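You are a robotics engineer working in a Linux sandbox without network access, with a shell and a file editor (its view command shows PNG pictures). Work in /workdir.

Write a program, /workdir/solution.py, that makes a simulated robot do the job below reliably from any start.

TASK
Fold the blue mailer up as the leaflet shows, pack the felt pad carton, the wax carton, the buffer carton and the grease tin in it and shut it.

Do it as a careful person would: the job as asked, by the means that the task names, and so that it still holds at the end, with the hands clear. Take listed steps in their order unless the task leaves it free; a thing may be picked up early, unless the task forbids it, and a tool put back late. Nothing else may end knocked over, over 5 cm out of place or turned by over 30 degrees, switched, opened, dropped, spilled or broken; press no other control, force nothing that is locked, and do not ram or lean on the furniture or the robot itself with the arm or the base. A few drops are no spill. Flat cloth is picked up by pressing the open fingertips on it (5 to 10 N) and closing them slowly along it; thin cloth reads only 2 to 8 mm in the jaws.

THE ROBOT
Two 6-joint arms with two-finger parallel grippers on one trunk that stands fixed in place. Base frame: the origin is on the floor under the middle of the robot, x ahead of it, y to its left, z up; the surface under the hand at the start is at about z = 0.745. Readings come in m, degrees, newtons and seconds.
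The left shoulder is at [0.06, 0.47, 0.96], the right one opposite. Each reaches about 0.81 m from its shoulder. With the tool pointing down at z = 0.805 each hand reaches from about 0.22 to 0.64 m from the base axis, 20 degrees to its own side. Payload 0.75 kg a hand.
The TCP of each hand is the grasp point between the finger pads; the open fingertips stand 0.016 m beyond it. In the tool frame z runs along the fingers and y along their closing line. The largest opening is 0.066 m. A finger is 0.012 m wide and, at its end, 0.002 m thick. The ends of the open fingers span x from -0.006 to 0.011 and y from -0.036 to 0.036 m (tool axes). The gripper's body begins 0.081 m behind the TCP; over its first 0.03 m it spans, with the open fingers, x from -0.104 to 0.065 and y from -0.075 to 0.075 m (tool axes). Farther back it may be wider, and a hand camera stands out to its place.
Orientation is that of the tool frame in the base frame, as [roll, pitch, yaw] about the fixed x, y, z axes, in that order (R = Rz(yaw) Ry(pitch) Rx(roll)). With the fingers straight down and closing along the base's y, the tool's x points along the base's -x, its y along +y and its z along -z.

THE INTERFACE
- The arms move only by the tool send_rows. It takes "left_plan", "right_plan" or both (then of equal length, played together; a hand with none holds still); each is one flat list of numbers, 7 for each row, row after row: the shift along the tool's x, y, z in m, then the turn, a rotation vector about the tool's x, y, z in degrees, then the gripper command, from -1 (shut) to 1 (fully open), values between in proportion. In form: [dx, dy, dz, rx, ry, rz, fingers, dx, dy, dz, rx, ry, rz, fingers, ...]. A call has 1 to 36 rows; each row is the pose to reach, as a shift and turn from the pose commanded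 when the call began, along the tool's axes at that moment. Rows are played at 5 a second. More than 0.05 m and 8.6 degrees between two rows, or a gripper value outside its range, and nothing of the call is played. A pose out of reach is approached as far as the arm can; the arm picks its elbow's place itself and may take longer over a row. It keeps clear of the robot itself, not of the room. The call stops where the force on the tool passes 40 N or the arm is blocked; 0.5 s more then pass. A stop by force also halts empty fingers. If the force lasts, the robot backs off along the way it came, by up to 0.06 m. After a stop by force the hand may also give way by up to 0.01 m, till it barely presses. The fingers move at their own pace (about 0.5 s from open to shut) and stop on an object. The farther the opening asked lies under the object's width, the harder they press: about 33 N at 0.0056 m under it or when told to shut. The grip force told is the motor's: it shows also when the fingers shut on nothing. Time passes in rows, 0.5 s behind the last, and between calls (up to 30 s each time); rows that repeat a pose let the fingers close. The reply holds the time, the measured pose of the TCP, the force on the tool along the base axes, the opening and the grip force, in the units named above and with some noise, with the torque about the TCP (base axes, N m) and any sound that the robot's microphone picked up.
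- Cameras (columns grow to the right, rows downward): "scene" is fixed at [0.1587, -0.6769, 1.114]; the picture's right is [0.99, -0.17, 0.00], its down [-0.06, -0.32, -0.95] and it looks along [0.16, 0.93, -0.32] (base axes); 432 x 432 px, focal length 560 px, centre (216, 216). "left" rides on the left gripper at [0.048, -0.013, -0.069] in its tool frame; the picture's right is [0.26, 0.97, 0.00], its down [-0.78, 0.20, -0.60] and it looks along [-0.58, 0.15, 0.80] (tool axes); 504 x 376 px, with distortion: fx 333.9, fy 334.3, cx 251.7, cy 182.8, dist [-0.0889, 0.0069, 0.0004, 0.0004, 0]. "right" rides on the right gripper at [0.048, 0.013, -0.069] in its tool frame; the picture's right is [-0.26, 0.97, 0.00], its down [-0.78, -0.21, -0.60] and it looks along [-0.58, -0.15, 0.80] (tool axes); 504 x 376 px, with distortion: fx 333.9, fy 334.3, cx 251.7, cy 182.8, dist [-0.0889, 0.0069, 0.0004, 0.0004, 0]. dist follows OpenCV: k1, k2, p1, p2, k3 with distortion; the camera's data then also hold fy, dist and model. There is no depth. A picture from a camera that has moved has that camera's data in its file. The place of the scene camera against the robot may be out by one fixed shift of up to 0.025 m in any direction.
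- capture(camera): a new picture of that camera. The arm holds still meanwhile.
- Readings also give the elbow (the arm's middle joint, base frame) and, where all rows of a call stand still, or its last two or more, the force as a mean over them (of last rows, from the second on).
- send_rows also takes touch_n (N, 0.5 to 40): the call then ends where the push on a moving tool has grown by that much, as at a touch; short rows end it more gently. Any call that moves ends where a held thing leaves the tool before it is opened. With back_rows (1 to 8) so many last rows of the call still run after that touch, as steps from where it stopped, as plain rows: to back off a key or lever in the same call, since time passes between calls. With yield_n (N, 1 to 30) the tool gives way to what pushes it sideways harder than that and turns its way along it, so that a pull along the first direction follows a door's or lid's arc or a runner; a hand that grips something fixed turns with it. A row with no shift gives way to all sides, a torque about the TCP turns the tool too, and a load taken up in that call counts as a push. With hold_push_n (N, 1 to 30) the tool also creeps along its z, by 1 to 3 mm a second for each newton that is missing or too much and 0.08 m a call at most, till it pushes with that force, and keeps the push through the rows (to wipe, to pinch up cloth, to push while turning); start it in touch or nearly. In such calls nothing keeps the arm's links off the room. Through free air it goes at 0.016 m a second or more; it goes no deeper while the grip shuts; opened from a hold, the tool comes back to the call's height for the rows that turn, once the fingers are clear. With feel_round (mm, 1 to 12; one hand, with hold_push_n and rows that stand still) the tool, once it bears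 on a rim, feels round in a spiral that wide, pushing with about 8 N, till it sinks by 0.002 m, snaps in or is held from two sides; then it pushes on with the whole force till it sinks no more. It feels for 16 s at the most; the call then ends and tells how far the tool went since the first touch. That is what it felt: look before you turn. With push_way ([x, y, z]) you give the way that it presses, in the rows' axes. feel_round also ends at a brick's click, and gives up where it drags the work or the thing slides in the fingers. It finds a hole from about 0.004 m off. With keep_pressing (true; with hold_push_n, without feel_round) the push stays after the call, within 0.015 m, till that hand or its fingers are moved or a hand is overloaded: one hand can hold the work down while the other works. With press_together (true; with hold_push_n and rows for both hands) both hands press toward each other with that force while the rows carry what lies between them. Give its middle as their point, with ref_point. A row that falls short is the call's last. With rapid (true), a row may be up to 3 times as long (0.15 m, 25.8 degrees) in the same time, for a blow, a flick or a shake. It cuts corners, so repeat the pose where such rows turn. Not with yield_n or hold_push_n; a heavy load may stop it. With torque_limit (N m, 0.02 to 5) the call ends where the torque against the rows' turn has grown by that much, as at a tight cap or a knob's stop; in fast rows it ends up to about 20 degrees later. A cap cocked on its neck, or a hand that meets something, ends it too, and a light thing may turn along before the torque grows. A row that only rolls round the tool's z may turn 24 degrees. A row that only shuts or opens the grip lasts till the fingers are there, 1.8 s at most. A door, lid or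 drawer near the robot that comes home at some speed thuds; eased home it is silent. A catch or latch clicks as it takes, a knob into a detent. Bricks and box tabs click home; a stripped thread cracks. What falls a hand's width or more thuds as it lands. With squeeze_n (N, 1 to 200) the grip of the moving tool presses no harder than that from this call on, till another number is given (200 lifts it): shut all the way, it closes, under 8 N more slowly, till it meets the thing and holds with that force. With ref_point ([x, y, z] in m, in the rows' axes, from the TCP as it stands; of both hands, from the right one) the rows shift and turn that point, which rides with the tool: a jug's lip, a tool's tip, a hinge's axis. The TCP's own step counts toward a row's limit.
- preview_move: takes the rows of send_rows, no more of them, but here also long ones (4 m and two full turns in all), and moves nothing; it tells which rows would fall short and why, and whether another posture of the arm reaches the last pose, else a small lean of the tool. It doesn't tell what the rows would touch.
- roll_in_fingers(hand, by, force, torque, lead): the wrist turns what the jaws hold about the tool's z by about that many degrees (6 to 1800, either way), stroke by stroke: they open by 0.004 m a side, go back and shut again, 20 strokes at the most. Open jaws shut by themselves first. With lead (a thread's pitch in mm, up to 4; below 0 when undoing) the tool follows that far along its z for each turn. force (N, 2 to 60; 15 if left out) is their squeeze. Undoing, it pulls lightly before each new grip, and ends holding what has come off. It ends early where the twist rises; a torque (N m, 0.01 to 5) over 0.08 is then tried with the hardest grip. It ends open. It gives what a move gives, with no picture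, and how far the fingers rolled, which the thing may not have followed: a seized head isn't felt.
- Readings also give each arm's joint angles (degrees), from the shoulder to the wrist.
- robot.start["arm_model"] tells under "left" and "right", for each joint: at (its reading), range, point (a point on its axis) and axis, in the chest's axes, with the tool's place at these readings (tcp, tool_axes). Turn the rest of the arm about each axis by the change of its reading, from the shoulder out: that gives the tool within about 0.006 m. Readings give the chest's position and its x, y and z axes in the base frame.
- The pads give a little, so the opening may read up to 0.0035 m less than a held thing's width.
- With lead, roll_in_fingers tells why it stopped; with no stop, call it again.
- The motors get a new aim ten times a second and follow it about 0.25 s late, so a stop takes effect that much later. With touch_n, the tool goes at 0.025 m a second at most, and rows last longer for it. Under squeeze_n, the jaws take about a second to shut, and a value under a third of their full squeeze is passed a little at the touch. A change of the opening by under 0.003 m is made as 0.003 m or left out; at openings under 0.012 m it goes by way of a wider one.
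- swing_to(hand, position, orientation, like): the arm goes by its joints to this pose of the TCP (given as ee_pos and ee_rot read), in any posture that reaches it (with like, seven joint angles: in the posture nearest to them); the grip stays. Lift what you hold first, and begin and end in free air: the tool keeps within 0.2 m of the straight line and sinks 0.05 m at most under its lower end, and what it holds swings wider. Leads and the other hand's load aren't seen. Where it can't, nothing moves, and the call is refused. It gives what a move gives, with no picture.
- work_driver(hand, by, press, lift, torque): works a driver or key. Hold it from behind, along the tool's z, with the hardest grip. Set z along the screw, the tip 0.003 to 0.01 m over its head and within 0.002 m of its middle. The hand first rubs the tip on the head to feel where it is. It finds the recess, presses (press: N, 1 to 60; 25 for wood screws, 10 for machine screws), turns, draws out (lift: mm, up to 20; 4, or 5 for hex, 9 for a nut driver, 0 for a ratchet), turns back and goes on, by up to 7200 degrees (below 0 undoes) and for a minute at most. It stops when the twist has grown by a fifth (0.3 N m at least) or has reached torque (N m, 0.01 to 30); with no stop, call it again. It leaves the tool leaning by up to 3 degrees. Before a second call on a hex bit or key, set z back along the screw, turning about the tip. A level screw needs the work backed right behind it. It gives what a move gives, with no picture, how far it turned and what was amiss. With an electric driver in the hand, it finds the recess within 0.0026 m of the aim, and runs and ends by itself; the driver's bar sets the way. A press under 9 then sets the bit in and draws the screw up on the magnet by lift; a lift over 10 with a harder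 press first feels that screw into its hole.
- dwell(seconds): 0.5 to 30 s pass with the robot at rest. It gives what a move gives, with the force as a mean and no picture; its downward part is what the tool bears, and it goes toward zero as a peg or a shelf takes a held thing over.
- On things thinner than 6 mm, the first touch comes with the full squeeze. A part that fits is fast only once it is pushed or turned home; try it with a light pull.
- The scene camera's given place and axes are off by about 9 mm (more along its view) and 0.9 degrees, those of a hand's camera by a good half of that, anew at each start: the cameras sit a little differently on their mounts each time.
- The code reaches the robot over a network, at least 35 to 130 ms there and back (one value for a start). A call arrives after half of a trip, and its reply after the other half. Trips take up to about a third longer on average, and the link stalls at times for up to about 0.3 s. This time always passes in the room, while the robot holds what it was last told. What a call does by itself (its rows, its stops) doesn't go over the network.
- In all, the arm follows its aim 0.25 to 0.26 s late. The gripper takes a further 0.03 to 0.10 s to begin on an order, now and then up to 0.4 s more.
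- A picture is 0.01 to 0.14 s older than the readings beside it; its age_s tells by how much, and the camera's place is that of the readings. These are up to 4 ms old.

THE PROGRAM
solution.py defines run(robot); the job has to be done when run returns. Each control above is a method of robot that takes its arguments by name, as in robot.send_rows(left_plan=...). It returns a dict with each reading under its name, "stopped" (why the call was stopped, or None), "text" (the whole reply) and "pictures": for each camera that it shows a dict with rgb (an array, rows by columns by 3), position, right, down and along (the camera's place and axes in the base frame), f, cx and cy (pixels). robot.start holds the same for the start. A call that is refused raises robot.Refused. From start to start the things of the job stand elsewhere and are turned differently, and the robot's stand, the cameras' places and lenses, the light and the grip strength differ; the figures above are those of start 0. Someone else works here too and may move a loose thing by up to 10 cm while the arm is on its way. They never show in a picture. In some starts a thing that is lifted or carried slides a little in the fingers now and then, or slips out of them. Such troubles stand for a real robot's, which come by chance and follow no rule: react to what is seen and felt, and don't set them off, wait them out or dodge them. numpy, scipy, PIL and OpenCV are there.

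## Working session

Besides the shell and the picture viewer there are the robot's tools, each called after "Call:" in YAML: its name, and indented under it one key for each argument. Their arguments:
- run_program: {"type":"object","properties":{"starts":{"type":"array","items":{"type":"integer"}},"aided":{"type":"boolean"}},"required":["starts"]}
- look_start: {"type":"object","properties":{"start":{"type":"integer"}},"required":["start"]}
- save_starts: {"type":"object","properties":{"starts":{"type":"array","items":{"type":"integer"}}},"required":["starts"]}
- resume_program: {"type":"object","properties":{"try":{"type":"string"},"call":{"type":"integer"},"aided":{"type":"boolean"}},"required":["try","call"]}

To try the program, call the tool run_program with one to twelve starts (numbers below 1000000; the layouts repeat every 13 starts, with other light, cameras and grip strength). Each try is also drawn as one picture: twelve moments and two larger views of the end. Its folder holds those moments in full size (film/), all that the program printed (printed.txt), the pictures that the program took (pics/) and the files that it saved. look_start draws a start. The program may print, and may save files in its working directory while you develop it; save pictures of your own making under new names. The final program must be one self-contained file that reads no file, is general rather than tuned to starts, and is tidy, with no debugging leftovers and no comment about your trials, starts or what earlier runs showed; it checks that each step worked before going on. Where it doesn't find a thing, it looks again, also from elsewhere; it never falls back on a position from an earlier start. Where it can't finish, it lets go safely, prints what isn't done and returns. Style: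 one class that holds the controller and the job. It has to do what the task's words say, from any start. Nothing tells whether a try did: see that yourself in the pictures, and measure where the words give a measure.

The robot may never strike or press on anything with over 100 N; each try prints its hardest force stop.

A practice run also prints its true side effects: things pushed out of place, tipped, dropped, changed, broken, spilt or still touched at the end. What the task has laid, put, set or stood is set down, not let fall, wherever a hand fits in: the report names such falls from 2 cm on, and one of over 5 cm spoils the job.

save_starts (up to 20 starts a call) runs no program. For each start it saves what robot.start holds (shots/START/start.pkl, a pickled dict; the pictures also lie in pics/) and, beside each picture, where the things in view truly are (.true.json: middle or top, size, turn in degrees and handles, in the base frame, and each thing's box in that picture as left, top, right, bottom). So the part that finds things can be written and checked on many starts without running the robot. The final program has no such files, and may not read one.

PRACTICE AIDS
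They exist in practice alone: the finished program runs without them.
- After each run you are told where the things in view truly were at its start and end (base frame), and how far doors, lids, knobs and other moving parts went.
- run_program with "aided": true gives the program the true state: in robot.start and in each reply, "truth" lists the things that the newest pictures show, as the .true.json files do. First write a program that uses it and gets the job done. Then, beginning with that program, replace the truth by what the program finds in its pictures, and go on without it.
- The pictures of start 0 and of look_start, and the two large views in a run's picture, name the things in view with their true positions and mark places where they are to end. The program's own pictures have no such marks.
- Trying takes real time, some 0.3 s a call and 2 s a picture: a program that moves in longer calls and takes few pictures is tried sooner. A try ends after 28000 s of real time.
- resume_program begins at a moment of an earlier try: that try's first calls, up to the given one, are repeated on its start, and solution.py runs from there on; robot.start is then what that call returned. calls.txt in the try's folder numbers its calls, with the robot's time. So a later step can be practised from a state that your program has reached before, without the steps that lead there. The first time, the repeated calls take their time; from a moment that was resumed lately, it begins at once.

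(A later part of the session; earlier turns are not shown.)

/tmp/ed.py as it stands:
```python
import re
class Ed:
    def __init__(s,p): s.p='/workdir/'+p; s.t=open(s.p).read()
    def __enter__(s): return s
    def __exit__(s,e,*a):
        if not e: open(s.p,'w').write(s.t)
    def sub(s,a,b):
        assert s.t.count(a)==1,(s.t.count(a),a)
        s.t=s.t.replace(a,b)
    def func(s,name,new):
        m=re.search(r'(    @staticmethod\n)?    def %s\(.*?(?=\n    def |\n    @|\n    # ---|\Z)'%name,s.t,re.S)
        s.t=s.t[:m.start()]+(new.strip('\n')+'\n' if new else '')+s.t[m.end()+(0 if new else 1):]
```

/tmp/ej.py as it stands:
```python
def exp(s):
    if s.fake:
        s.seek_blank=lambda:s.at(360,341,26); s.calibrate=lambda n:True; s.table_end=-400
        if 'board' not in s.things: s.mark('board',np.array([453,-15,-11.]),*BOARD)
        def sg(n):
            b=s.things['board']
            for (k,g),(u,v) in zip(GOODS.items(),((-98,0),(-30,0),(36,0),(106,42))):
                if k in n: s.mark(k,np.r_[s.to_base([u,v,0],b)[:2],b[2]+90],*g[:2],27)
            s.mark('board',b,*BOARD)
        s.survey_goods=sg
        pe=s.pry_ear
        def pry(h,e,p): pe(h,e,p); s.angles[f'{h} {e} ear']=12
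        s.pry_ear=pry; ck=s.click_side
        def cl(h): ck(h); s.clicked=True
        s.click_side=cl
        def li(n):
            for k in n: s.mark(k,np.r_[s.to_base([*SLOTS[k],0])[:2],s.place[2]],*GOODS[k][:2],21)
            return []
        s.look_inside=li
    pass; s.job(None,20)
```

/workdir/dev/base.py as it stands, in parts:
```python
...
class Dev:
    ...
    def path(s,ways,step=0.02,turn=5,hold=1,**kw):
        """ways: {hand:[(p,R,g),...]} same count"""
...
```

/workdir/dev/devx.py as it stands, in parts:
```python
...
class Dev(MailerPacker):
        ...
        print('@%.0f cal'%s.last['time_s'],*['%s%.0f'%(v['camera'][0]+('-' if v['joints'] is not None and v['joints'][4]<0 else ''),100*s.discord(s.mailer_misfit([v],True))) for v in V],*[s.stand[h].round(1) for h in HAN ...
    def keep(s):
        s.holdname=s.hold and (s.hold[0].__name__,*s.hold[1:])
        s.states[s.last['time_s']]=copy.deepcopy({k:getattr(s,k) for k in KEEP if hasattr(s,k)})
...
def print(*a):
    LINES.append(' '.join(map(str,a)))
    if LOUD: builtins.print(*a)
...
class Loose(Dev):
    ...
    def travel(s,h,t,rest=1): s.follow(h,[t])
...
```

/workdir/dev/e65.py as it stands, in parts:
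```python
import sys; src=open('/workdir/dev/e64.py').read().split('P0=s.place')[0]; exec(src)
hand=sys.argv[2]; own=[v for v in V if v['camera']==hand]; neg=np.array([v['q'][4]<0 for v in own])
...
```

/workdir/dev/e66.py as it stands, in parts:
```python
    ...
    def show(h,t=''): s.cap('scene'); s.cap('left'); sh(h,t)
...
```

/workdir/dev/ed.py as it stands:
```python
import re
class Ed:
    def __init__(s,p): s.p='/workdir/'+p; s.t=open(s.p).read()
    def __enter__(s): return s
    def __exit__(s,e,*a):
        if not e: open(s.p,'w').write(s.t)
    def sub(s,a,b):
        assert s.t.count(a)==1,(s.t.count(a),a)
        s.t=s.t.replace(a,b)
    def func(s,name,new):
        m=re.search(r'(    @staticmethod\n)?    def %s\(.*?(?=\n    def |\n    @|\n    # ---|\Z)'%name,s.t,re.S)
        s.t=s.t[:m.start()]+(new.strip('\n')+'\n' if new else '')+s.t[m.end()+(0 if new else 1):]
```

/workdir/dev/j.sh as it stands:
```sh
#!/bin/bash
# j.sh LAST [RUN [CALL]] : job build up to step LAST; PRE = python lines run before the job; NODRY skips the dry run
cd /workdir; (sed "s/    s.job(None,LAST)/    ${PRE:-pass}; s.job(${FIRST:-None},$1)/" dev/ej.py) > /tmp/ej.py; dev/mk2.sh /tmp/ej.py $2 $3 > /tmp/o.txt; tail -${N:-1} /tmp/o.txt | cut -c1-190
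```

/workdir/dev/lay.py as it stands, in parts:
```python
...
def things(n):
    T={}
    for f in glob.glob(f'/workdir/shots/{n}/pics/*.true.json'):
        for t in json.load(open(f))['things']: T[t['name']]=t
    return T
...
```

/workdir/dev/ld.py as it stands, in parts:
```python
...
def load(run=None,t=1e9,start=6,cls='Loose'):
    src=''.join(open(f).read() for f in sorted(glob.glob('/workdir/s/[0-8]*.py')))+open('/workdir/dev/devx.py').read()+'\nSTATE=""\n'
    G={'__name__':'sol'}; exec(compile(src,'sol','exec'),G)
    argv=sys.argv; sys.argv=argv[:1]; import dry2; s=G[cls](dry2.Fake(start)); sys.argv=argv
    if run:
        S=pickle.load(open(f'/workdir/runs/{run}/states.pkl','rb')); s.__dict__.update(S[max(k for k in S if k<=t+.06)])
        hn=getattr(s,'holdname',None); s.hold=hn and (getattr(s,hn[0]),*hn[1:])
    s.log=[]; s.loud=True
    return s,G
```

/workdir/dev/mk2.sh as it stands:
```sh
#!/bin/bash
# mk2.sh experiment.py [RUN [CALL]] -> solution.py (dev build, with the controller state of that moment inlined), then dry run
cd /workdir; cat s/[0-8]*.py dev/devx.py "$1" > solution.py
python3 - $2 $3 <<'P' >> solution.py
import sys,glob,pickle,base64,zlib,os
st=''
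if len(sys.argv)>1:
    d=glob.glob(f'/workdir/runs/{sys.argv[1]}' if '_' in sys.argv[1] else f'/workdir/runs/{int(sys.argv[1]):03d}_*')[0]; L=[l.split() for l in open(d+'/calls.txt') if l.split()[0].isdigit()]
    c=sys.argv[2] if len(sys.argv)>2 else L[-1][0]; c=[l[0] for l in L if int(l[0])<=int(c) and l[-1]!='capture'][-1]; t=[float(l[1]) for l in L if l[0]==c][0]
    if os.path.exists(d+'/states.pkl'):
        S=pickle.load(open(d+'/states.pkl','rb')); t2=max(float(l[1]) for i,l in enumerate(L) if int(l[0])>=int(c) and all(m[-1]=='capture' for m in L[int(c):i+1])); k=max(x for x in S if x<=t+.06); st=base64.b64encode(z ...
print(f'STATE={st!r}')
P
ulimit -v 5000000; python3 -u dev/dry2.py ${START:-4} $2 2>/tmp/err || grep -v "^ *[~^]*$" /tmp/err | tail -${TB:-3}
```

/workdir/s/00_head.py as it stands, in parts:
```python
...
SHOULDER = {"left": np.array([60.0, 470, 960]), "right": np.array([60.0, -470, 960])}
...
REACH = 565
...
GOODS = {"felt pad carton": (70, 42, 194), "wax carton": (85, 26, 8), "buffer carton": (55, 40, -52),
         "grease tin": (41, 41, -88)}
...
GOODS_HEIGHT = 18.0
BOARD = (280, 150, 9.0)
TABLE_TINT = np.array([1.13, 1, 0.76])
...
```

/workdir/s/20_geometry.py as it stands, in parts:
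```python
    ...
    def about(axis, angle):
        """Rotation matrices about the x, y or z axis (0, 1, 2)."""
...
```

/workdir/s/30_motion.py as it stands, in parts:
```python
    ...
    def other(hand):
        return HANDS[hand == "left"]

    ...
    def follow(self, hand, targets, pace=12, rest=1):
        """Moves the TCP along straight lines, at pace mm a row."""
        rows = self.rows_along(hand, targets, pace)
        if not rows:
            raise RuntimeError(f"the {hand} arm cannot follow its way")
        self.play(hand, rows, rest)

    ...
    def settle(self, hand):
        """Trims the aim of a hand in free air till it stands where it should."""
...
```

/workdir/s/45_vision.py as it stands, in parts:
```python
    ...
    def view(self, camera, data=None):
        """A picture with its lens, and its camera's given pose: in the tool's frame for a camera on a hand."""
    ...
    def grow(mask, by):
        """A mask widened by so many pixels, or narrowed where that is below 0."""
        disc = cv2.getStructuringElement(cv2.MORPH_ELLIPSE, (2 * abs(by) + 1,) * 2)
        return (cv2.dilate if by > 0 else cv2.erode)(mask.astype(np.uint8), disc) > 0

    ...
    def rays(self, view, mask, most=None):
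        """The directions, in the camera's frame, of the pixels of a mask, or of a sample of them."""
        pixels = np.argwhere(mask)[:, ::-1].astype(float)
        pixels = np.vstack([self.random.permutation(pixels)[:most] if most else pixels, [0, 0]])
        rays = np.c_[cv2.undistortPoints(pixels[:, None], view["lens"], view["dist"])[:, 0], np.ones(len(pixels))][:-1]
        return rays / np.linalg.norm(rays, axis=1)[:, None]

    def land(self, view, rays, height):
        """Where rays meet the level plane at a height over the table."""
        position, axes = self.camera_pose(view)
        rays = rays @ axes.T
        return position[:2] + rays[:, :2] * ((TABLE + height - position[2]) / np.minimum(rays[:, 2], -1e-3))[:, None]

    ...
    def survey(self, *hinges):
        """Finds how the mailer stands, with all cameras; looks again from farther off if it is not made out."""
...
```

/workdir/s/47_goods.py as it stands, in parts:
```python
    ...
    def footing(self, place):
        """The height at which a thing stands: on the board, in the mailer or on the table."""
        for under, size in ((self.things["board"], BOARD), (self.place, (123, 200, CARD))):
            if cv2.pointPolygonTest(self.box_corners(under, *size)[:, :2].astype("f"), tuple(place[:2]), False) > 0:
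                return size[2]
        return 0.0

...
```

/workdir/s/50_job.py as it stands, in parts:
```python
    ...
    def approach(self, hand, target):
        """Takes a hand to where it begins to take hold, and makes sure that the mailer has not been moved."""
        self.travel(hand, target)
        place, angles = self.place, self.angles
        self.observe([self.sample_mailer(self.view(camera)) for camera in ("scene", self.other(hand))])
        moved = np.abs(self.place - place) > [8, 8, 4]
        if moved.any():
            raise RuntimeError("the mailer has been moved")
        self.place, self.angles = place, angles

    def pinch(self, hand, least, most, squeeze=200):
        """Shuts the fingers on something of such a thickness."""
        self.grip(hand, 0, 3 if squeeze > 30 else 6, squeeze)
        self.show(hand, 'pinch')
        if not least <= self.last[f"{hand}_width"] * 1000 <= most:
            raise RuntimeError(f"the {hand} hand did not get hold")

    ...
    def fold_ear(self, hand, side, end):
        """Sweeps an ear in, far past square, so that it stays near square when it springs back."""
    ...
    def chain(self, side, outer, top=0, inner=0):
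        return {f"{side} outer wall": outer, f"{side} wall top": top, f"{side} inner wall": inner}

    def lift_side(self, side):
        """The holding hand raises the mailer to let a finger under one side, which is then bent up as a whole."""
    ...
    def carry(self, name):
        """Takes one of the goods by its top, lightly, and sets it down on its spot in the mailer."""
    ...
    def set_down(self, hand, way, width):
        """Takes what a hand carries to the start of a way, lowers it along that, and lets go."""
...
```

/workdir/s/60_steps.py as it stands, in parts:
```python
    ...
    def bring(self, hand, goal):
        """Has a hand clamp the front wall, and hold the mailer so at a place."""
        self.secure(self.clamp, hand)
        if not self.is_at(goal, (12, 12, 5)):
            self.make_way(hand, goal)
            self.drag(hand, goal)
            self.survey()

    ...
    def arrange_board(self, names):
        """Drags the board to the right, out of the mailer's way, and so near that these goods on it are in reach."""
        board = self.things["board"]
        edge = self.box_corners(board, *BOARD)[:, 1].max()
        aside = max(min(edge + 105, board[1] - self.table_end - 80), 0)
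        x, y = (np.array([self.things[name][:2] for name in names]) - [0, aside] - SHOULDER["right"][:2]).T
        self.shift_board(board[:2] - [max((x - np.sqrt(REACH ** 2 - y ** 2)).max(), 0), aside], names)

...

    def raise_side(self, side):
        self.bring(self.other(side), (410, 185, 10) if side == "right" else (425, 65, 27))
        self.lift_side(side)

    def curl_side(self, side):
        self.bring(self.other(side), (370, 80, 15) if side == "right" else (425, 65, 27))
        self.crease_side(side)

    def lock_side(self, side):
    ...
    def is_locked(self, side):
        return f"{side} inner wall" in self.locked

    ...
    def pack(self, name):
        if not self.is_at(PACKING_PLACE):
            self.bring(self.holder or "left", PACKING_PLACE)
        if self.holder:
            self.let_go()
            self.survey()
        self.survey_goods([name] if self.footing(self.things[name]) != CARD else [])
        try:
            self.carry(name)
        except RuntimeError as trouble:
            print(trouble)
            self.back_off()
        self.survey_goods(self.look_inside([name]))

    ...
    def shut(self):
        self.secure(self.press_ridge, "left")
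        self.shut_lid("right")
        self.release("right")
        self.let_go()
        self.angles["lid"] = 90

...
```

View /tmp/a.png

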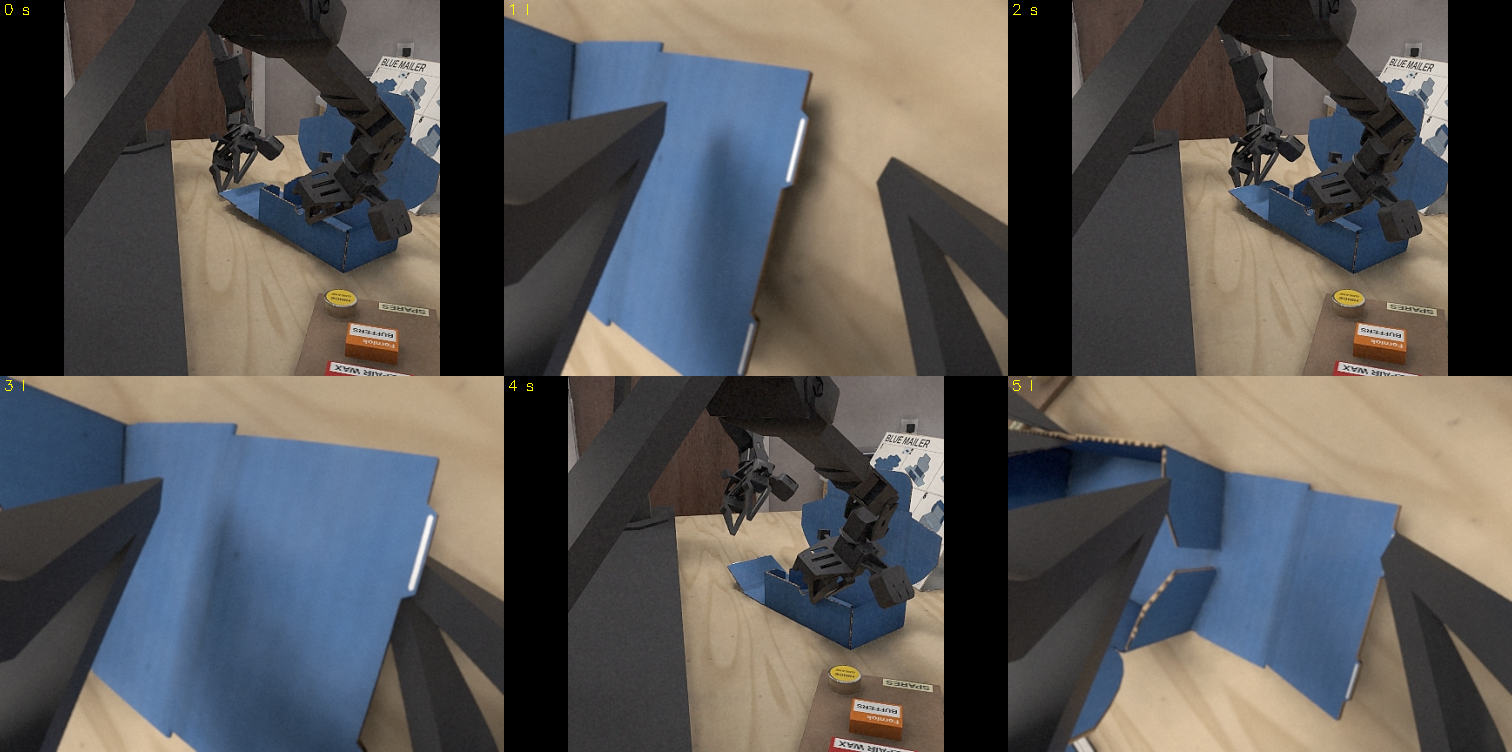

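```bash
cd /workdir && for s in 0 1 5; do echo start $s; awk '/^== 2 /,/^== 7 /' runs/110_start$s/trace.txt | grep -E 'fe=|be=|ow=' | cut -c1-120; awk '/^== 9 /,/^== 10 /' runs/110_start$s/trace.txt | grep -E 'low=' | cut -c1-120; done; sed -n 330,470p s/50_job.py
```

```text
start 0
@478.5 pinch r -60,-20,65 e 3,4,17 F -5,-13,3 w1.9  M432,152,-13 fw=85 rfe=-10 bw=65 lfe=2
@537 obs18 0.09 412,165,-1 e2,-3,0 fw=87(84) lfe=88(83)
@559 obs19 0.09 413,165,-1 e3,-3,-0 bw=61 lfe=88(83) lbe=77(74)
@568 obs20 0.09 413,166,-1 e3,-3,-1 fw=78? lbe=79(74)
@579.7 pinch l -64,25,48 e -1,-1,1 F -6,1,2 w2.3  M409,170,0 fw=89 lfe=83 lbe=74 bw=60
@617 obs24 0.08 412,166,-0 e3,-3,-0 fw=90 rfe=86
@644 obs25 0.10 412,166,-0 e2,-3,-0 bw=57 rbe=76(73)
@670 obs27 0.08 410,185,10 e3,-4,0 bw=58 row=35 rwt=1? riw=2?
@862 obs41 0.09 429,64,27 e3,-4,0 bw=87 low=7? lwt=10? liw=10? row=97(90) rwt=9(80) riw=90(100)
@880 obs42 0.08 425,67,28 e3,-4,-0 bw=87 low=7? lwt=11? liw=12? row=97(90) rwt=9(80) riw=90(100)
@898 obs43 0.09 426,66,28 e3,-4,1 bw=87 low=7? lwt=15? liw=9? row=96(90) rwt=9(80) riw=90(100)
start 1
@548 obs19 0.13 439,151,-13 e-0,-2,1 rfe=-6(-10)
@551.9 pinch r -63,-25,51 e 0,-0,3 F -5,-12,3 w2.4  M439,153,-13 fw=89 rfe=-10 bw=64 lfe=2
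@561 obs21 0.09 412,168,-1 e-1,-1,0 rfe=-6(-10)
@580 obs22 0.09 412,170,-1 e-1,1,0 bw=74 rfe=-6(-10)
@606 obs23 0.08 413,168,-1 e0,-1,0 fw=89 lfe=88(84)
@632 obs24 0.08 412,168,-0 e-1,-1,1 bw=61 lbe=77
@652.5 pinch l -64,24,49 e -1,-1,1 F -7,2,2 w2.2  M412,170,-1 lfe=84 lbe=77 bw=60 rbe=-8
@691 obs29 0.08 412,170,-0 e0,0,1 fw=91 rfe=87
@716 obs30 0.09 413,170,-0 e-0,-0,1 bw=58 rbe=76
@744 obs32 0.07 409,185,10 e-1,-1,0 bw=59 row=35 rwt=1 riw=1?
@944 obs47 0.11 429,61,27 e1,0,1 bw=87 low=33 lwt=1? liw=0? rwt=91(80) riw=90(100)
start 5
@570 obs12 0.07 438,153,-11 e-6,-0,0 rfe=0(-10)
@574.1 pinch r -63,-26,50 e 1,-1,1 F -4,-12,3 w2.4  M438,153,-12 fw=90 rfe=-10 bw=65 lfe=0
@578 obs13 0.10 433,154,-11 e-5,1,1 rfe=0(-10)
@584 obs14 0.11 411,170,-0 e-5,1,-0 rfe=0(-10)
@604 obs15 0.16 412,169,-0 e-4,-0,-0 bw=74 rfe=0(-10)
@630 obs16 0.08 411,170,0 e-5,1,0 fw=91 lfe=87(84) rfe=0(-10)
@653 obs17 0.08 411,169,0 e-5,0,0 bw=61 lbe=77 rfe=0(-10)
@662 obs18 0.10 411,171,0 e-6,0,0 fw=79? rfe=0(-10)
@676.2 pinch l -63,24,49 e -0,-1,1 F -3,1,3 w2.4  M415,171,0 lfe=84 lbe=76 bw=60 rbe=-8
@679 obs20 0.10 410,172,0 e-5,1,0 rfe=0(-10)
@692 obs21 0.13 410,172,0 e-5,1,0 bw=76 rfe=0(-10)
@718 obs22 0.07 410,172,0 e-5,1,0 fw=73(91) rfe=84(88)
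@749 obs23 0.13 411,172,0 e-4,1,0 fw=74(91) bw=57 rfe=84(88) rbe=78(74)
@778 obs25 0.08 410,184,10 e-5,0,0 fw=82(90) bw=58 row=35 rwt=2? riw=2?
@997 obs39 0.11 428,64,28 e-4,1,1 bw=88 low=33 lwt=1? liw=0? rwt=87(80) riw=93(99)
        way = self.choose(hand, [self.stage(self.underside(name, 100, sign * 146, angles)[0], turns, opening, back=back,
                                            force=press * DOWN, touch=[name, f"{hand} front ear"], angles=angles)
                                 for angles, opening, back, press in (({}, 44, 50, 0), ({}, 44, 0, 0), ({"back wall": 91}, 0, 0, 13))],
                          rigid=True)
        self.travel(hand, way[0])
        self.follow(hand, way[1:2])
        self.pinch(hand, 0.5, 8)
        self.follow(hand, way[2:], pace=4, rest=2)
        self.angles["back wall"] = 90

    def beside(self, hand, twists=(0,)):
        """The tool turns that come at the standing lid from a hand's own side, closing across it."""
        return self.forking(0, [0], [-SIDE[hand] * sway for sway in range(50, 91, 10)], twists)

    def clamp_side(self, hand, press=16):
        """Grips a locked side wall and presses it down, clear of where the flap and the wings are to come."""
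        turns = self.forking(-90 * SIDE[hand], [0], range(-50, 51, 10))
        turns = turns[turns[:, 0, 2] > 0.3]
        way = self.choose(hand, [self.stage(np.array([-22, SIDE[hand] * 100.4, 46]), turns, 40, back=back,
                                            touch=self.chain(hand, 0), angles={"flap": 70}) for back in (60, 0)])
        self.approach(hand, way[0])
        self.follow(hand, way[1:])
        self.pinch(hand, 5, 14)
        self.nudge(hand, force=(0, 0, -press), rest=2)

    def bend(self, hand, name, spot, slants, end, lean=0, force=0):
        """Creases a panel of the lid: it lies between the fingers, whose tips pinch its hinge, and turns with them."""
        flat, start, lid, stages = self.astride(name, slants), self.angles[name], self.angles["lid"], []
        for share, opening, back in ((0, OPEN, 85), (0, OPEN, 0), *((share, 0, 0) for share in np.linspace(0, 1, 7)),
                                     (1, 24, 0), (0.8, 40, 40), (0.7, 40, 85)):
            angles = {name: start + share * (end - start), "lid": lid + share * (lean - lid)}
            turn, shift = self.fold({**self.angles, **angles})[name]
            stages.append(self.stage(turn @ [*spot, CARD / 2] + shift, turn @ flat, opening, back=back, angles=angles,
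                                     force=(force * (share > 0) * (opening == 0), 0, 0), touch=[name, "lid"]))
        way = self.choose(hand, stages, rigid=True)
        self.travel(hand, way[0])
        self.follow(hand, way[1:2])
        self.grip(hand, 0, 3)
        self.follow(hand, way[3:9])
        self.grip(hand, 24)
        self.follow(hand, way[10:], pace=20)
        self.angles[name] = 0.55 * end

    def flatten(self, hand, name, spot, turns, force, gap):
        """One finger sweeps a panel of the lid round while the other goes behind the lid; then both pinch it to a gap."""
        front = np.array([-1.0, 0, 0])
        point, push = self.underside(name, *spot, {name: 10})
        stages = [self.stage(point, turns, 10, front, back=back) for back in (50, 0)]
        for angle, opening, share in ((40, 25, 0), (60, 40, 0.5), (80, 52, 1), (100, 52, 1), (118, 46, 1), (135, 38, 0.5),
                                      (150, 29, 0), (162, 20, 0)):
            point, push = self.underside(name, *spot, {name: angle})
            stages.append(self.stage(point, turns, opening, front, None, push * force * share, [name, "lid"], {name: angle}))
        way = self.choose(hand, stages)
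        self.travel(hand, way[0])
        self.follow(hand, way[1:])
        self.grip(hand, gap, 3)
        self.show(hand, 'flat')
        self.follow(hand, [(*stop[:3], np.zeros(3)) for stop in way[:2:-1]], pace=20, rest=0)
        self.release(hand, 60, 10)
        self.angles[name] = 95

    def fold_flap(self, hand):
        sign = SIDE[hand]
        self.bend(hand, "flap", (245, sign * 25), [sign * slant for slant in (10, 20, 30, 40, 50)], 90, -5, 3)
        self.flatten(hand, "flap", (287, sign * 15), self.forking(0, [0], [-sign * sway for sway in range(0, 61, 10)]), 6, 16)

    def fold_wing(self, hand):
        name, sign = f"{hand} wing", SIDE[hand]
        self.bend(hand, name, (183, sign * 90.5), [-sign * slant for slant in (0, 10, 20, 30)], 70)
        self.flatten(hand, name, (195, sign * 132), self.beside(hand, (-10, 0, 10)), 4, 0)

    def press_ridge(self, hand, press=16):
        """Holds the mailer by the outer edge of a side wall, which leaves the lid free to shut."""
        turns = self.forking(0, [0], [-SIDE[hand] * sway for sway in (30, 40)])
        point = np.array([0, SIDE[hand] * 104.5, 68.5])
        way = self.choose(hand, [self.stage(point + [0, 0, up], turns, OPEN, back=back, touch=self.chain(hand, 0))
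                                 for up, back in ((10, 50), (8, 0), (0, 0))])
        self.approach(hand, way[0])
        self.follow(hand, way[1:2], rest=1)
        self.settle(hand)
        self.follow(hand, [(*way[2][:3], np.array([0, 0, -press]))], pace=5, rest=2)

    def shut_lid(self, hand):
        """The fingers pinch lid and flap toward each other and swing them down; then the lid is pressed home."""
        stages, far, start = [], np.array([1.0, 0, 0]), self.angles["lid"]
        steps = [(start - 8, start - 38, OPEN, 0), (start, start - 38, OPEN, 0), (start, start - 36, 22, 0)]
        steps += [(lid, lid - 34, 22, 1.5) for lid in np.linspace(start, 70, 6)[1:]]
        for lid, tilt, opening, force in steps + [(71, 15, 32, 3), (72, 0, OPEN, 4), (81, 0, OPEN, 6), (90, 0, OPEN, 9)]:
            point, push = self.underside("lid", 215, SIDE[hand] * 10, {"lid": lid})
            turns = self.forking(0, [tilt], [-SIDE[hand] * sway for sway in range(0, 61, 10)])
            if not stages:
                stages.append(self.stage(point, turns, opening, far, back=60))
            stages.append(self.stage(point, turns, opening, far, None, force * push, ["lid", "flap"],
                                     {"lid": max(lid, start), "flap": 95 if opening > 40 else 110}))
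        way = self.choose(hand, stages)
        self.travel(hand, way[0])
        self.follow(hand, way[1:4], pace=8, rest=3)
        self.follow(hand, way[4:], pace=8)
        for press in (14, 20):
            self.nudge(hand, force=(0, 0, -press), rest=2)
            self.show(hand, 'home')

    def carry(self, name):
        """Takes one of the goods by its top, lightly, and sets it down on its spot in the mailer."""
        hand, (length, width, _), place = "right", GOODS[name], self.things[name]
        flips = range(0, 360, 30 if length == width else 180)
        held = self.forking(90, [0], range(-35, 36, 5))
        taken, held = np.vstack([self.about(2, flip) @ held for flip in flips]), np.tile(held, (len(flips), 1, 1))
        low, slot = self.footing(place) + 8, np.array([*SLOTS[name], CARD + 8])
        stages = [self.stage(np.array([0, 0, z]), taken, opening, back=back, touch=[name], place=place)
                  for z, opening, back in ((low + 20, width + 18, 30), (low, width + 18, 0), (105, width, 0))]
        stages += [self.stage(slot + [short, 0, up], held, width + play, touch=[name]) for short, up, play in (
            (-8, 95, 0), (-8, 25, 0), (-8, 5, 0), (0, 4, 0), (0, 0, 0), (0, 30, 4), (0, 95, 4))]
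        way = self.choose(hand, stages, rigid=True, leap=3)
        self.travel(hand, way[0])
        self.settle(hand)
        self.follow(hand, way[1:2], rest=2)
        self.pinch(hand, width - 5, width + 3, 7)
        del self.obstacles[name]
        self.carried, shut = name, [(*stop[:2], 0, *stop[3:]) for stop in way]
        try:
            self.follow(hand, shut[2:3], pace=20, rest=0)
            self.set_down(hand, shut[3:8], width)
        except (RuntimeError, self.robot.Refused):
            if self.last[f"{hand}_width"] * 1000 > width - 8:
                self.release(hand, 0, 40)
                self.set_down(hand, [shut[2], shut[0], shut[1]], width)
            raise
        self.follow(hand, way[8:], rest=0)

    def set_down(self, hand, way, width):
        """Takes what a hand carries to the start of a way, lowers it along that, and lets go."""
        self.travel(hand, way[0])
        self.follow(hand, way[1:2])
        self.settle(hand)
        self.follow(hand, [*way[2:-1], (*way[-1][:3], DOWN)], pace=6, rest=2)
        self.show(hand, 'down')
        self.carried = None
        self.grip(hand, width + 4)
```

```bash
cd /workdir && cat > dev/e67.py <<'E'
def exp(s):
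    L={**s.chain('right',89.5,81,99),'right front ear':89.5,'right back ear':89.5}; s.angles.update(L); s.locked.update(L)
    s.angles.update({'left front ear':77,'left back ear':75})
    for end in ('back','front'):
        s.fold_ear('left','left',end); s.survey('left '+end+' ear'); s.show('left','ear')
    s.lift_side('left'); s.survey(*s.chain('left',0)); s.show('left','end')
E
START=0 dev/mk2.sh dev/e67.py 110_start0 459 | tail -8 | cut -c1-200; grep -n -A45 'def survey(' s/45_vision.py | head -60
```

```text
park l q5 -48 cost 0 gap 40 | -86/58/44
fold_ear l q5 -23 cost 19 gap 34 15 17 15 14 13 13 14 15 17 16 10 13 | -104/41/89 -90/50/105 -90/50/105 -101/51/101
park l q5 -31 cost 1 gap 40 | -80/50/68
lift_side l q5 53 cost 10 gap 39 23 23 20 25 28 26 34 26 | -134/46/-56 -134/46/-56 -134/46/-56 -121/41/-66
park l q5 82 cost 0 gap 40 | -131/41/-76
DONE @898
DONE @898
dry ok: robot 61 s, cpu 4.3 s, max rotvec step 7.7
254:    def survey(self, *hinges):
255-        """Finds how the mailer stands, with all cameras; looks again from farther off if it is not made out."""
256-        for distance in (340, 400, 460):
257-            free = [hand for hand in HANDS if hand != self.holder]
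258-            for hand in free:
259-                self.park(hand, distance, *hinges[-1:])
260-            views = [self.sample_mailer(self.view(camera)) for camera in ("scene", *free)]
261-            if self.observe(views, hinges):
262-                return
263-        raise RuntimeError("the mailer is not made out")state at 839.5 for 110_start0 call 459 time 839.5
```

Call:
resume_program:
  try: "110_start0"
  call: 459
  aided: true

```text
start 0: the program ran to its end; ended at 911 s after 31 calls; force stops 0; side effects: spares kit was pushed out of place; spares box front is still touched; picture: runs/113_start0/film.png
truly, at the start (base frame, m): blue mailer middle [0.284, 0.305, 0.746], turned -96.0 degrees; felt pad carton middle [0.331, -0.221, 0.763], turned 160.0 degrees; blue mailer inside top [0.288, 0.305, 0.748], turned -96.0 degrees; wax carton middle [0.354, -0.157, 0.763], turned 160.0 degrees; buffer carton middle [0.376, -0.095, 0.763], turned 160.0 degrees; grease tin middle [0.361, -0.015, 0.763], turned 160.0 degrees; spares board middle [0.364, -0.129, 0.749], turned 160.0 degrees; blue mailer right back ear middle [0.362, 0.168, 0.746], turned to 0.0 degrees (shut 90.0, open 0.0); blue mailer back wall middle [0.377, 0.295, 0.746], turned to -0.0 degrees (shut 90.0, open 0.0); blue mailer right outer wall middle [0.269, 0.17, 0.746], turned to 0.0 degrees (shut 90.0, open 0.0); blue mailer right lid wing middle [0.457, 0.169, 0.746], turned to 0.0 degrees (shut 90.0, open 0.0); blue mailer right wall top middle [0.265, 0.134, 0.746], turned to 0.0 degrees (shut 90.0, open 0.0); blue mailer right inner wall middle [0.261, 0.099, 0.746], turned to 0.0 degrees (shut 90.0, open 0.0); blue mailer lid middle [0.469, 0.284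, 0.746], turned to -0.0 degrees (shut 90.0, open 0.0); blue mailer right front ear middle [0.177, 0.189, 0.746], turned to -0.0 degrees (shut 90.0, open 0.0); blue mailer front wall middle [0.19, 0.315, 0.746], turned to 0.0 degrees (shut 90.0, open 0.0)
truly, at the end (base frame, m): blue mailer middle [0.425, 0.067, 0.747], turned -63.0 degrees; felt pad carton middle [0.322, -0.354, 0.763], turned 154.0 degrees; blue mailer inside top [0.428, 0.069, 0.748], turned -63.0 degrees; wax carton middle [0.352, -0.293, 0.763], turned 154.0 degrees; buffer carton middle [0.38, -0.233, 0.763], turned 154.0 degrees; grease tin middle [0.373, -0.152, 0.763], turned 154.0 degrees; blue mailer front wall middle [0.37, 0.039, 0.779], turned to 90.5 degrees (shut 90.0, open 0.0); blue mailer right wall top middle [0.471, -0.022, 0.812], turned to 80.0 degrees (shut 90.0, open 0.0); blue mailer right inner wall middle [0.469, -0.019, 0.781], turned to 100.1 degrees (shut 90.0, open 0.0); blue mailer right outer wall middle [0.472, -0.025, 0.779], turned to 89.7 degrees (shut 90.0, open 0.0); blue mailer back wall middle [0.481, 0.096, 0.779], turned to 88.0 degrees (shut 90.0, open 0.0); blue mailer left front ear middle [0.349, 0.142, 0.777], turned to 88.1 degrees (shut 90.0, open 0.0); blue mailer lid middle [0.484, 0.098, 0.871], turned to -0.8 degrees (shut 90.0, open 0.0); blue mailer right lid wing middle [0.538, -0.005, 0.872], turned to -1.4 degrees (shut 90.0, open 0.0); blue mailer left back ear middle [0.409, 0.175, 0.779], turned to 83.6 degrees (shut 90.0, open 0.0); blue mailer left outer wall middle [0.365, 0.183, 0.765], turned to 34.1 degrees (shut 90.0, open 0.0)
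truly, parts that move: blue mailer right back ear turns from 90 (shut) to 0 (open) degrees: 0 at the start, 0 to 0 on the way, 0 at the end; blue mailer back wall turns from 90 (shut) to 0 (open) degrees: -0 at the start, -0 to 88 on the way, 88 at the end; blue mailer right outer wall turns from 90 (shut) to 0 (open) degrees: 0 at the start, 0 to 89.7 on the way, 89.7 at the end; blue mailer right lid wing turns from 90 (shut) to 0 (open) degrees: 0 at the start, -1.4 to 0 on the way, -1.4 at the end; blue mailer right wall top turns from 90 (shut) to 0 (open) degrees: 0 at the start, 0 to 80 on the way, 80 at the end; blue mailer right inner wall turns from 90 (shut) to 0 (open) degrees: 0 at the start, 0 to 100.2 on the way, 100.1 at the end; blue mailer lid turns from 90 (shut) to 0 (open) degrees: -0 at the start, -0.8 to -0 on the way, -0.8 at the end; blue mailer right front ear turns from 90 (shut) to 0 (open) degrees: -0 at the start, -0 to 89.6 on the way, 89.6 at the end
DONE @911
```

```bash
cd /workdir && cat runs/113_start0/trace.txt
```

```text
@867 obs0 0.09 426,68,27 e3,-3,-0 lbe=85?
@867.3 ear l 95,244,184 e -1,0,-0 F 5,-3,-2 w65.9  M423,71,27 fw=90 rfe=90 rwt=80 riw=100 row=90 bw=88 lfe=76 lw=1 rw=-1
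@885 obs1 0.10 426,68,27 e3,-3,-0 lfe=93(88)
@885.2 ear l 39,255,178 e -2,0,2 F 4,-5,-2 w65.9  lfe=88
@898.1 raised r -64,-27,55 e -1,4,-1 F 14,5,-3 w2.3  M422,70,28 t5
@899.9 under l -30,195,38 e 0,-1,1 F -2,1,-4 w65.9  M425,68,27 t5 low=2 lbe=84
@911 obs2 0.08 427,64,27 e2,-3,-0 lbe=88(84) low=33 lwt=2? liw=2?
@910.8 end l 8,280,245 e -1,1,-3 F -0,-0,-4 w65.9  M425,67,27 low=34
DONE @911
```

```bash
cd /workdir && cat s/47_goods.py; sed -n '/def lookouts/,/def survey/p' s/45_vision.py
```

```text
    def find_goods(self, view, name, height):
        """The place of one of the goods in a picture, if it is seen whole, standing at that height; else None."""
        length, width, tint = GOODS[name]
        red, green, blue = np.moveaxis(np.log((view["rgb"] + 6) / TABLE_TINT), 2, 0)
        hue = (red - green + 1j * (blue - green)) * np.exp(-1j * np.radians(tint))
        mask = (hue.real > 0.35) & (np.abs(np.angle(hue, True)) < 20) & (view["rgb"].max(2) > 35)
        count, labels = cv2.connectedComponents(self.grow(mask, 4).astype(np.uint8))
        for label in range(1, count):
            blob = mask & (labels == label)
            if blob.sum() > 150:
                spots = self.land(view, self.rays(view, blob), height + GOODS_HEIGHT * (1 if length == width else 0.5))
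                middle, size, heading = cv2.minAreaRect(spots.astype("f"))
                excess = np.sort(size) - [width, length]
                if excess.min() > (-14 if length == width else -8) and excess.max() < 14:
                    return np.array([*middle, heading + 90 * (size[0] < size[1])])
        return None

    def box_corners(self, place, length, width, height):
        return self.to_base([(u * length / 2, v * width / 2, height) for u, v in ((1, 1), (-1, 1), (-1, -1), (1, -1))], place)

    def find_board(self, view, middle):
        """Searches a top view round a point for the board, a rectangle darker than the table; None if it is not there."""
        position, axes = self.camera_pose(view)
        grid = np.stack(np.meshgrid(*middle[:, None] + np.arange(-250, 251, 2), [TABLE + BOARD[2]]), -1).reshape(-1, 3)
        pixels = cv2.projectPoints((grid - position) @ axes, np.zeros(3), np.zeros(3), view["lens"], view["dist"])[0]
        red, green, blue = np.moveaxis(view["rgb"], 2, 0)
        shade = np.where(self.grow((red > 1.15 * blue + 3) & (red > 45), -2), np.log(green + 6), np.nan)
        top = cv2.remap(shade, pixels.reshape(251, 251, 2).astype("f"), None, cv2.INTER_LINEAR, borderValue=np.nan)
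        length, width, best = BOARD[0] // 2, BOARD[1] // 2, (0.35, None)
        for heading in range(0, 180, 2):
            turn = cv2.getRotationMatrix2D((125, 125), heading, 1)
            rises = np.gradient(cv2.warpAffine(top, turn, top.shape, borderValue=np.nan))
            sides, ends = (cv2.blur(np.nan_to_num(np.clip(rise / 0.06, -1, 1)), size)
                           for rise, size in zip(rises, ((length, 2), (2, width))))
            score = (np.roll(sides, -width // 2, 0) - np.roll(sides, width // 2, 0)
                     + np.roll(ends, -length // 2, 1) - np.roll(ends, length // 2, 1))[70:181, 70:181] / 4
            _, most, _, cell = cv2.minMaxLoc(score)
            if most > best[0]:
                best = (most, np.r_[middle + 2 * (np.array(cell) - 55) @ turn[:, :2], heading])
        return best[1]

    def mark(self, name, place, length, width, height):
        """Notes where a thing stands, and its top as an obstacle."""
        self.things[name] = place
        self.obstacles[name] = self.to_base([(u, v, height) for u in np.linspace(-length / 2, length / 2, length // 12 + 2)
                                             for v in np.linspace(-width / 2, width / 2, width // 12 + 2)], place)

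    def footing(self, place):
        """The height at which a thing stands: on the board, in the mailer or on the table."""
        for under, size in ((self.things["board"], BOARD), (self.place, (123, 200, CARD))):
            if cv2.pointPolygonTest(self.box_corners(under, *size)[:, :2].astype("f"), tuple(place[:2]), False) > 0:
                return size[2]
        return 0.0

    def find_table_end(self, view):
        """Notes how far to the right a picture shows the table to go."""
        colour = np.log((view["rgb"] + 6) / TABLE_TINT)
        wood = self.largest(self.grow(np.abs(colour - colour[..., 1:2]).max(2) < 0.1, -3) & (view["rgb"].max(2) > 60))
        if wood.sum() > 5000:
            self.table_end = min(self.table_end, np.percentile(self.land(view, self.rays(view, wood, 3000), 0)[:, 1], 1))

    def survey_goods(self, names):
        """Finds the board and these goods, looking round for them if they are not where they were."""
        known = [self.things["board"][:2]] if "board" in self.things else []
        missing = {"board", *names}
        for spot in known + [(450, -200), (560, -280), (500, -80), (350, -120), (380, -320), (620, -150)]:
            for _ in range(2):
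                view = self.look_from("right", self.lookouts("right", spot, (330, 380), slants=(0, 25)))
                self.find_table_end(view)
                found = [place[:2] for name in GOODS if (place := self.find_goods(view, name, BOARD[2])) is not None]
                board = self.find_board(view, np.mean(found or [spot], 0))
                if board is not None and "board" in missing and np.linalg.norm(board[:2] - spot) < 50:
                    self.mark("board", board, *BOARD)
                    missing.remove("board")
                if "board" not in missing or (board is None and not found):
                    break
                spot = np.mean(found, 0) if board is None else board[:2]
            for name in sorted(missing) if "board" not in missing else ():
                place = self.find_goods(view, name, BOARD[2])
                place = place if place is None else self.find_goods(view, name, self.footing(place))
                if place is not None:
                    self.mark(name, place, *GOODS[name][:2], self.footing(place) + GOODS_HEIGHT)
                    missing.remove(name)
            if not missing:
                return
        raise RuntimeError(f"not found: {', '.join(sorted(missing))}")
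    def lookouts(self, hand, point, distances, toward=0, spread=180, slants=(0, 45)):
        """A stage whose poses show a point (x, y, and its height if any) clear of the fingers, seen toward a heading."""
        eye, lens = self.eye[hand]
        sight = lens @ [0, -0.2, 1] / np.hypot(0.2, 1)
        looks = self.turns @ sight
        slant = np.degrees(np.arccos(np.clip(-looks[:, 2], -1, 1)))
        aside = (np.degrees(np.arctan2(looks[:, 1], looks[:, 0])) - toward + 180) % 360 - 180
        turns = self.turns[(slant >= slants[0]) & (slant <= slants[1]) & (np.abs(aside) <= spread) & (self.turns[:, 2, 2] < -0.45)]
        points = np.vstack([turns @ ([2, 0, 16] - eye - distance * sight) for distance in distances])
        return self.stage(points + [*point, 0][:3], np.tile(turns, (len(distances), 1, 1)), OPEN, place=(0, 0, 0))

    def look_from(self, hand, stage):
        """Takes a hand to one of a stage's poses, and a picture from there once the arm is at rest."""
        self.travel(hand, self.choose(hand, [stage])[0])
        self.play(hand, [(self.joints[hand], OPEN, np.zeros(3))], 1)
        return self.view(hand)

    def calibrate(self, count):
        """Finds how the arms and the cameras are off, from pictures of the flat blank; tells if all agree."""
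        place = self.place = self.place.copy()
        views, earlier = [], [view for _, views in self.bearings for view in views]

        def take(camera):
            views.append({**self.sample_mailer(self.view(camera), True), "place": place})

        take("scene")
        for hand in HANDS:
            stage = self.lookouts(hand, self.to_base([20, -40 * (hand == "right"), 0])[:2], (220, 280, 350, 430), slants=(0, 55))
            joints = np.vstack([self.joints_for(hand, stage["position"], stage["axes"], wrist)
                                for wrist in ((1, -1) if earlier else (1,))])
            joints = joints[((joints > JOINT_RANGE[0] + 15) & (joints < JOINT_RANGE[1] - 15)).all(1)
                            & (np.abs(joints[:, 4]) > 20) & (np.abs(joints[:, 3]) < 125)]
            joints = self.random.permutation(joints)[:800]
            joints = joints[np.minimum(*self.room(hand, joints, OPEN, self.surroundings(hand))[:2]) > 60]
            chosen = [view["joints"] for view in earlier if view["camera"] == hand] + [self.joints[hand]]
            for _ in range(count):
                apart = np.linalg.norm((joints[:, None] - chosen) * [2, 2, 2, 0.7, 1, 0.7], axis=-1).min(1)
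                chosen.append(joints[apart.argmax()])
            chosen = chosen[-count:]
            while chosen:
                nearest = np.argmin([np.abs(each - self.joints[hand]).max() + 200 * (each[4] * self.joints[hand][4] < 0)
                                     for each in chosen])
                self.travel(hand, (None, None, OPEN, None, chosen.pop(nearest)), 3)
                take(hand)
                own = [view for view in earlier + views if view["camera"] == hand]
                self.fit(self.camera_knobs(hand), lambda: self.mailer_misfit(own, True), (40, 20, 10, 4))
            self.park(hand, 400)
        take("scene")
        knobs = [knob for spot, _ in [*self.bearings, (place, views)] for knob in self.place_knobs(spot)]
        knobs += [knob for camera in self.mount for knob in self.camera_knobs(camera)]
        self.fit(knobs, lambda: self.mailer_misfit(earlier + views, True), (30, 15, 8, 4, 2, 1.5, 1, 1))
        self.place = place.copy()
        self.note_bearings(earlier + views)
        if max(self.discord(self.mailer_misfit([view], True)) for view in views) > 0.25:
            return False
        self.bearings.append((place, views))
        return True

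    def park(self, hand, distance=340, panel="base"):
        """Takes a hand to its own side, out of the other's way, where its camera overlooks the mailer and a panel."""
        turn, shift = self.fold(self.angles)[panel]
        point = self.to_base(0.75 * (turn @ self.panel_points[panel].mean(0) + shift)) - [0, 0, TABLE]
        stage = self.lookouts(hand, point, (distance, distance + 40), -90 * SIDE[hand], 50, (30, 52))
        self.travel(hand, self.choose(hand, [stage])[0], 3)

    def survey(self, *hinges):
```

```bash
cd /workdir && cat > /tmp/p.py <<'E'
import sys; sys.path.insert(0,'/workdir/dev')
from ed import Ed
with Ed('s/47_goods.py') as e:
    e.func('find_goods','''    def patches(self, view, name, height):
        """For each patch in a picture that has the colour of one of the goods: where it lies, if it stands at that height."""
        length, width, tint = GOODS[name]
        red, green, blue = np.moveaxis(np.log((view["rgb"] + 6) / TABLE_TINT), 2, 0)
        hue = (red - green + 1j * (blue - green)) * np.exp(-1j * np.radians(tint))
        mask = (hue.real > 0.35) & (np.abs(np.angle(hue, True)) < 20) & (view["rgb"].max(2) > 35)
        count, labels = cv2.connectedComponents(self.grow(mask, 4).astype(np.uint8))
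        for label in range(1, count):
            blob = mask & (labels == label)
            if blob.sum() > 150:
                yield self.land(view, self.rays(view, blob), height + GOODS_HEIGHT * (1 if length == width else 0.5))

    def find_goods(self, view, name, height):
        """The place of one of the goods in a picture, if it is seen whole, standing at that height; else None."""
        length, width, _ = GOODS[name]
        for spots in self.patches(view, name, height):
            middle, size, heading = cv2.minAreaRect(spots.astype("f"))
            excess = np.sort(size) - [width, length]
            if excess.min() > (-14 if length == width else -8) and excess.max() < 14:
                return np.array([*middle, heading + 90 * (size[0] < size[1])])
        return None

    def is_unmoved(self, view, name):
        """Whether one of the goods, of which the fingers may hide a part, is still where it was found."""
        (length, width, _), place = GOODS[name], self.things[name]
        for spots in self.patches(view, name, self.footing(place)):
            spots = (spots - place[:2]) @ self.about(2, place[2])[:2, :2]
            beyond = np.percentile(np.abs(spots) - [length / 2, width / 2], 98, axis=0)
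            self.note_patch(len(spots), beyond, np.ptp(spots, axis=0))
            if beyond.max() < 11 and np.ptp(spots, axis=0).min() > 12:
                return True
        return False
''')
with Ed('s/50_job.py') as e:
    e.sub('''        self.settle(hand)
        self.follow(hand, way[1:2], rest=2)
        self.pinch(hand, width - 5''','''        self.settle(hand)
        if not self.is_unmoved(self.view(hand), name):
            raise RuntimeError(f"the {name} has been moved")
        self.follow(hand, way[1:2], rest=2)
        self.pinch(hand, width - 5''')
    e.sub('''            self.set_down(hand, shut[3:8], width)
''','''            self.approach(hand, shut[3])
            self.set_down(hand, shut[4:8], width)
''')
    e.sub('''                self.set_down(hand, [shut[2], shut[0], shut[1]], width)
''','''                self.travel(hand, shut[2])
                self.set_down(hand, shut[:2], width)
''')
    e.sub('''        """Takes what a hand carries to the start of a way, lowers it along that, and lets go."""
        self.travel(hand, way[0])
        self.follow(hand, way[1:2])
        self.settle(hand)
        self.follow(hand, [*way[2:-1], ''','''        """Lowers what a hand carries along a way, and lets go."""
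        self.follow(hand, way[:1])
        self.settle(hand)
        self.follow(hand, [*way[1:-1], ''')
    e.sub('Takes a hand to where it begins to take hold, and','Takes a hand to where it begins to work on the mailer, and')
    e.sub('makes sure that the mailer has not been moved."""','makes sure that this has not been moved."""')
with Ed('s/60_steps.py') as e:
    e.func('raise_side','''    def raise_side(self, side):
        """Bends a side up. Once the other side holds the walls upright, ears that stick out would be in its way."""
        self.bring(self.other(side), (410, 185, 10) if side == "right" else (425, 65, 27))
        if self.is_locked(self.other(side)):
            for end in ("back", "front"):
                self.fold_ear(side, side, end)
        self.lift_side(side)
''')
    e.sub('''        try:
            self.carry(name)
        except RuntimeError as trouble:''','''        place = self.things[name]
        if self.footing(place) == BOARD[2] and np.linalg.norm(place[:2] - SHOULDER["right"][:2]) > REACH + 25:
            self.arrange_board([name])
        try:
            self.carry(name)
        except (RuntimeError, self.robot.Refused) as trouble:''')
E
python3 /tmp/p.py; cat dev/final.py; grep -n "def note" s/*.py; sed -n '/def observe/,/def lookouts/p' s/45_vision.py
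```

```text
import glob,re
src=''.join(open(f).read() for f in sorted(glob.glob('/workdir/s/[0-8]*.py')))
src=re.sub(r'(?m)^ *self\.(show|note|note_trouble|note_bearings)\(.*\)\n','',src)
src=src.replace('    def note(self, *what):\n        pass\n','')
src=re.sub(r'\n{3,}(?=    )','\n\n',src).rstrip()+'\n\n\ndef run(robot):\n    MailerPacker(robot).run()\n'
compile(src,'s','exec'); open('/workdir/solution.py','w').write(src); print(src.count('\n'),'lines')
s/40_plan.py:127:    def note(self, *what):
    def observe(self, views, hinges=()):
        """Fits the mailer's place and angles to pictures, where the hinges named may be anywhere; tells if all agrees."""
        place, angles, outcomes = self.place, self.angles, []
        hinges = [name for name in hinges if name not in self.locked]

        def residuals():
            return self.mailer_misfit(views)

        def trial(name, angle):
            self.angles[name] = angle
            return self.discord(residuals(), 10) + abs(angle - angles[name]) / 20000

        areas = [{**view, "rays": [view["rays"][0][:0], *view["rays"][1:]]} for view in views]
        for turn in (None, 0, -30, 30):
            self.place, self.angles = place + [0, 0, turn or 0], dict(angles)
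            if turn is not None:
                self.fit(self.place_knobs(self.place, 100), lambda: self.mailer_misfit(areas), (80, 80, 60, 60, 40, 40, 25, 15, 8, 5))
            for name in hinges:
                lowest = -48.0 if self.angles[PANELS[name][0]] > 30 else 0.0
                self.angles[name] = min([angles[name], *np.arange(lowest, 121, 6)], key=lambda angle: trial(name, angle))
            knobs = [(self.angles, name, angle, 5 if name in hinges else 0.2 + min(abs(angle), 20) / 10)
                     for name, angle in self.angles.items() if name != "base" and name not in self.locked]
            self.fit(self.place_knobs(self.place) + knobs, residuals, (12, 8, 5, 3, 2, 1.5, 1.5))
            outcomes.append((self.discord(residuals()), self.place, self.angles))
            if outcomes[-1][0] < 0.16:
                break
        discord, self.place, self.angles = min(outcomes, key=lambda outcome: outcome[0])
        return discord < 0.3

    def lookouts(self, hand, point, distances, toward=0, spread=180, slants=(0, 45)):
```

```bash
cd /workdir && sed -i 's/(show|note|note_trouble|note_bearings)/(show|note\\w*)/' dev/final.py && python3 - <<'E'
import sys; sys.path.insert(0,'/workdir/dev')
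s=open('dev/devx.py').read()
s=s.replace("    def keep(s):","""    def note_patch(s,n,b,p): print('@%.0f patch'%s.last['time_s'],n,b.round(),p.round())
    def is_unmoved(s,v,n): return True if s.fake else super().is_unmoved(v,n)
    def keep(s):""",1)
open('dev/devx.py','w').write(s)
E
START=6 N=3 dev/j.sh 20
```

```text
DONE @0
DONE @0
dry ok: robot 1039 s, cpu 29.9 s, max rotvec step 7.9
```

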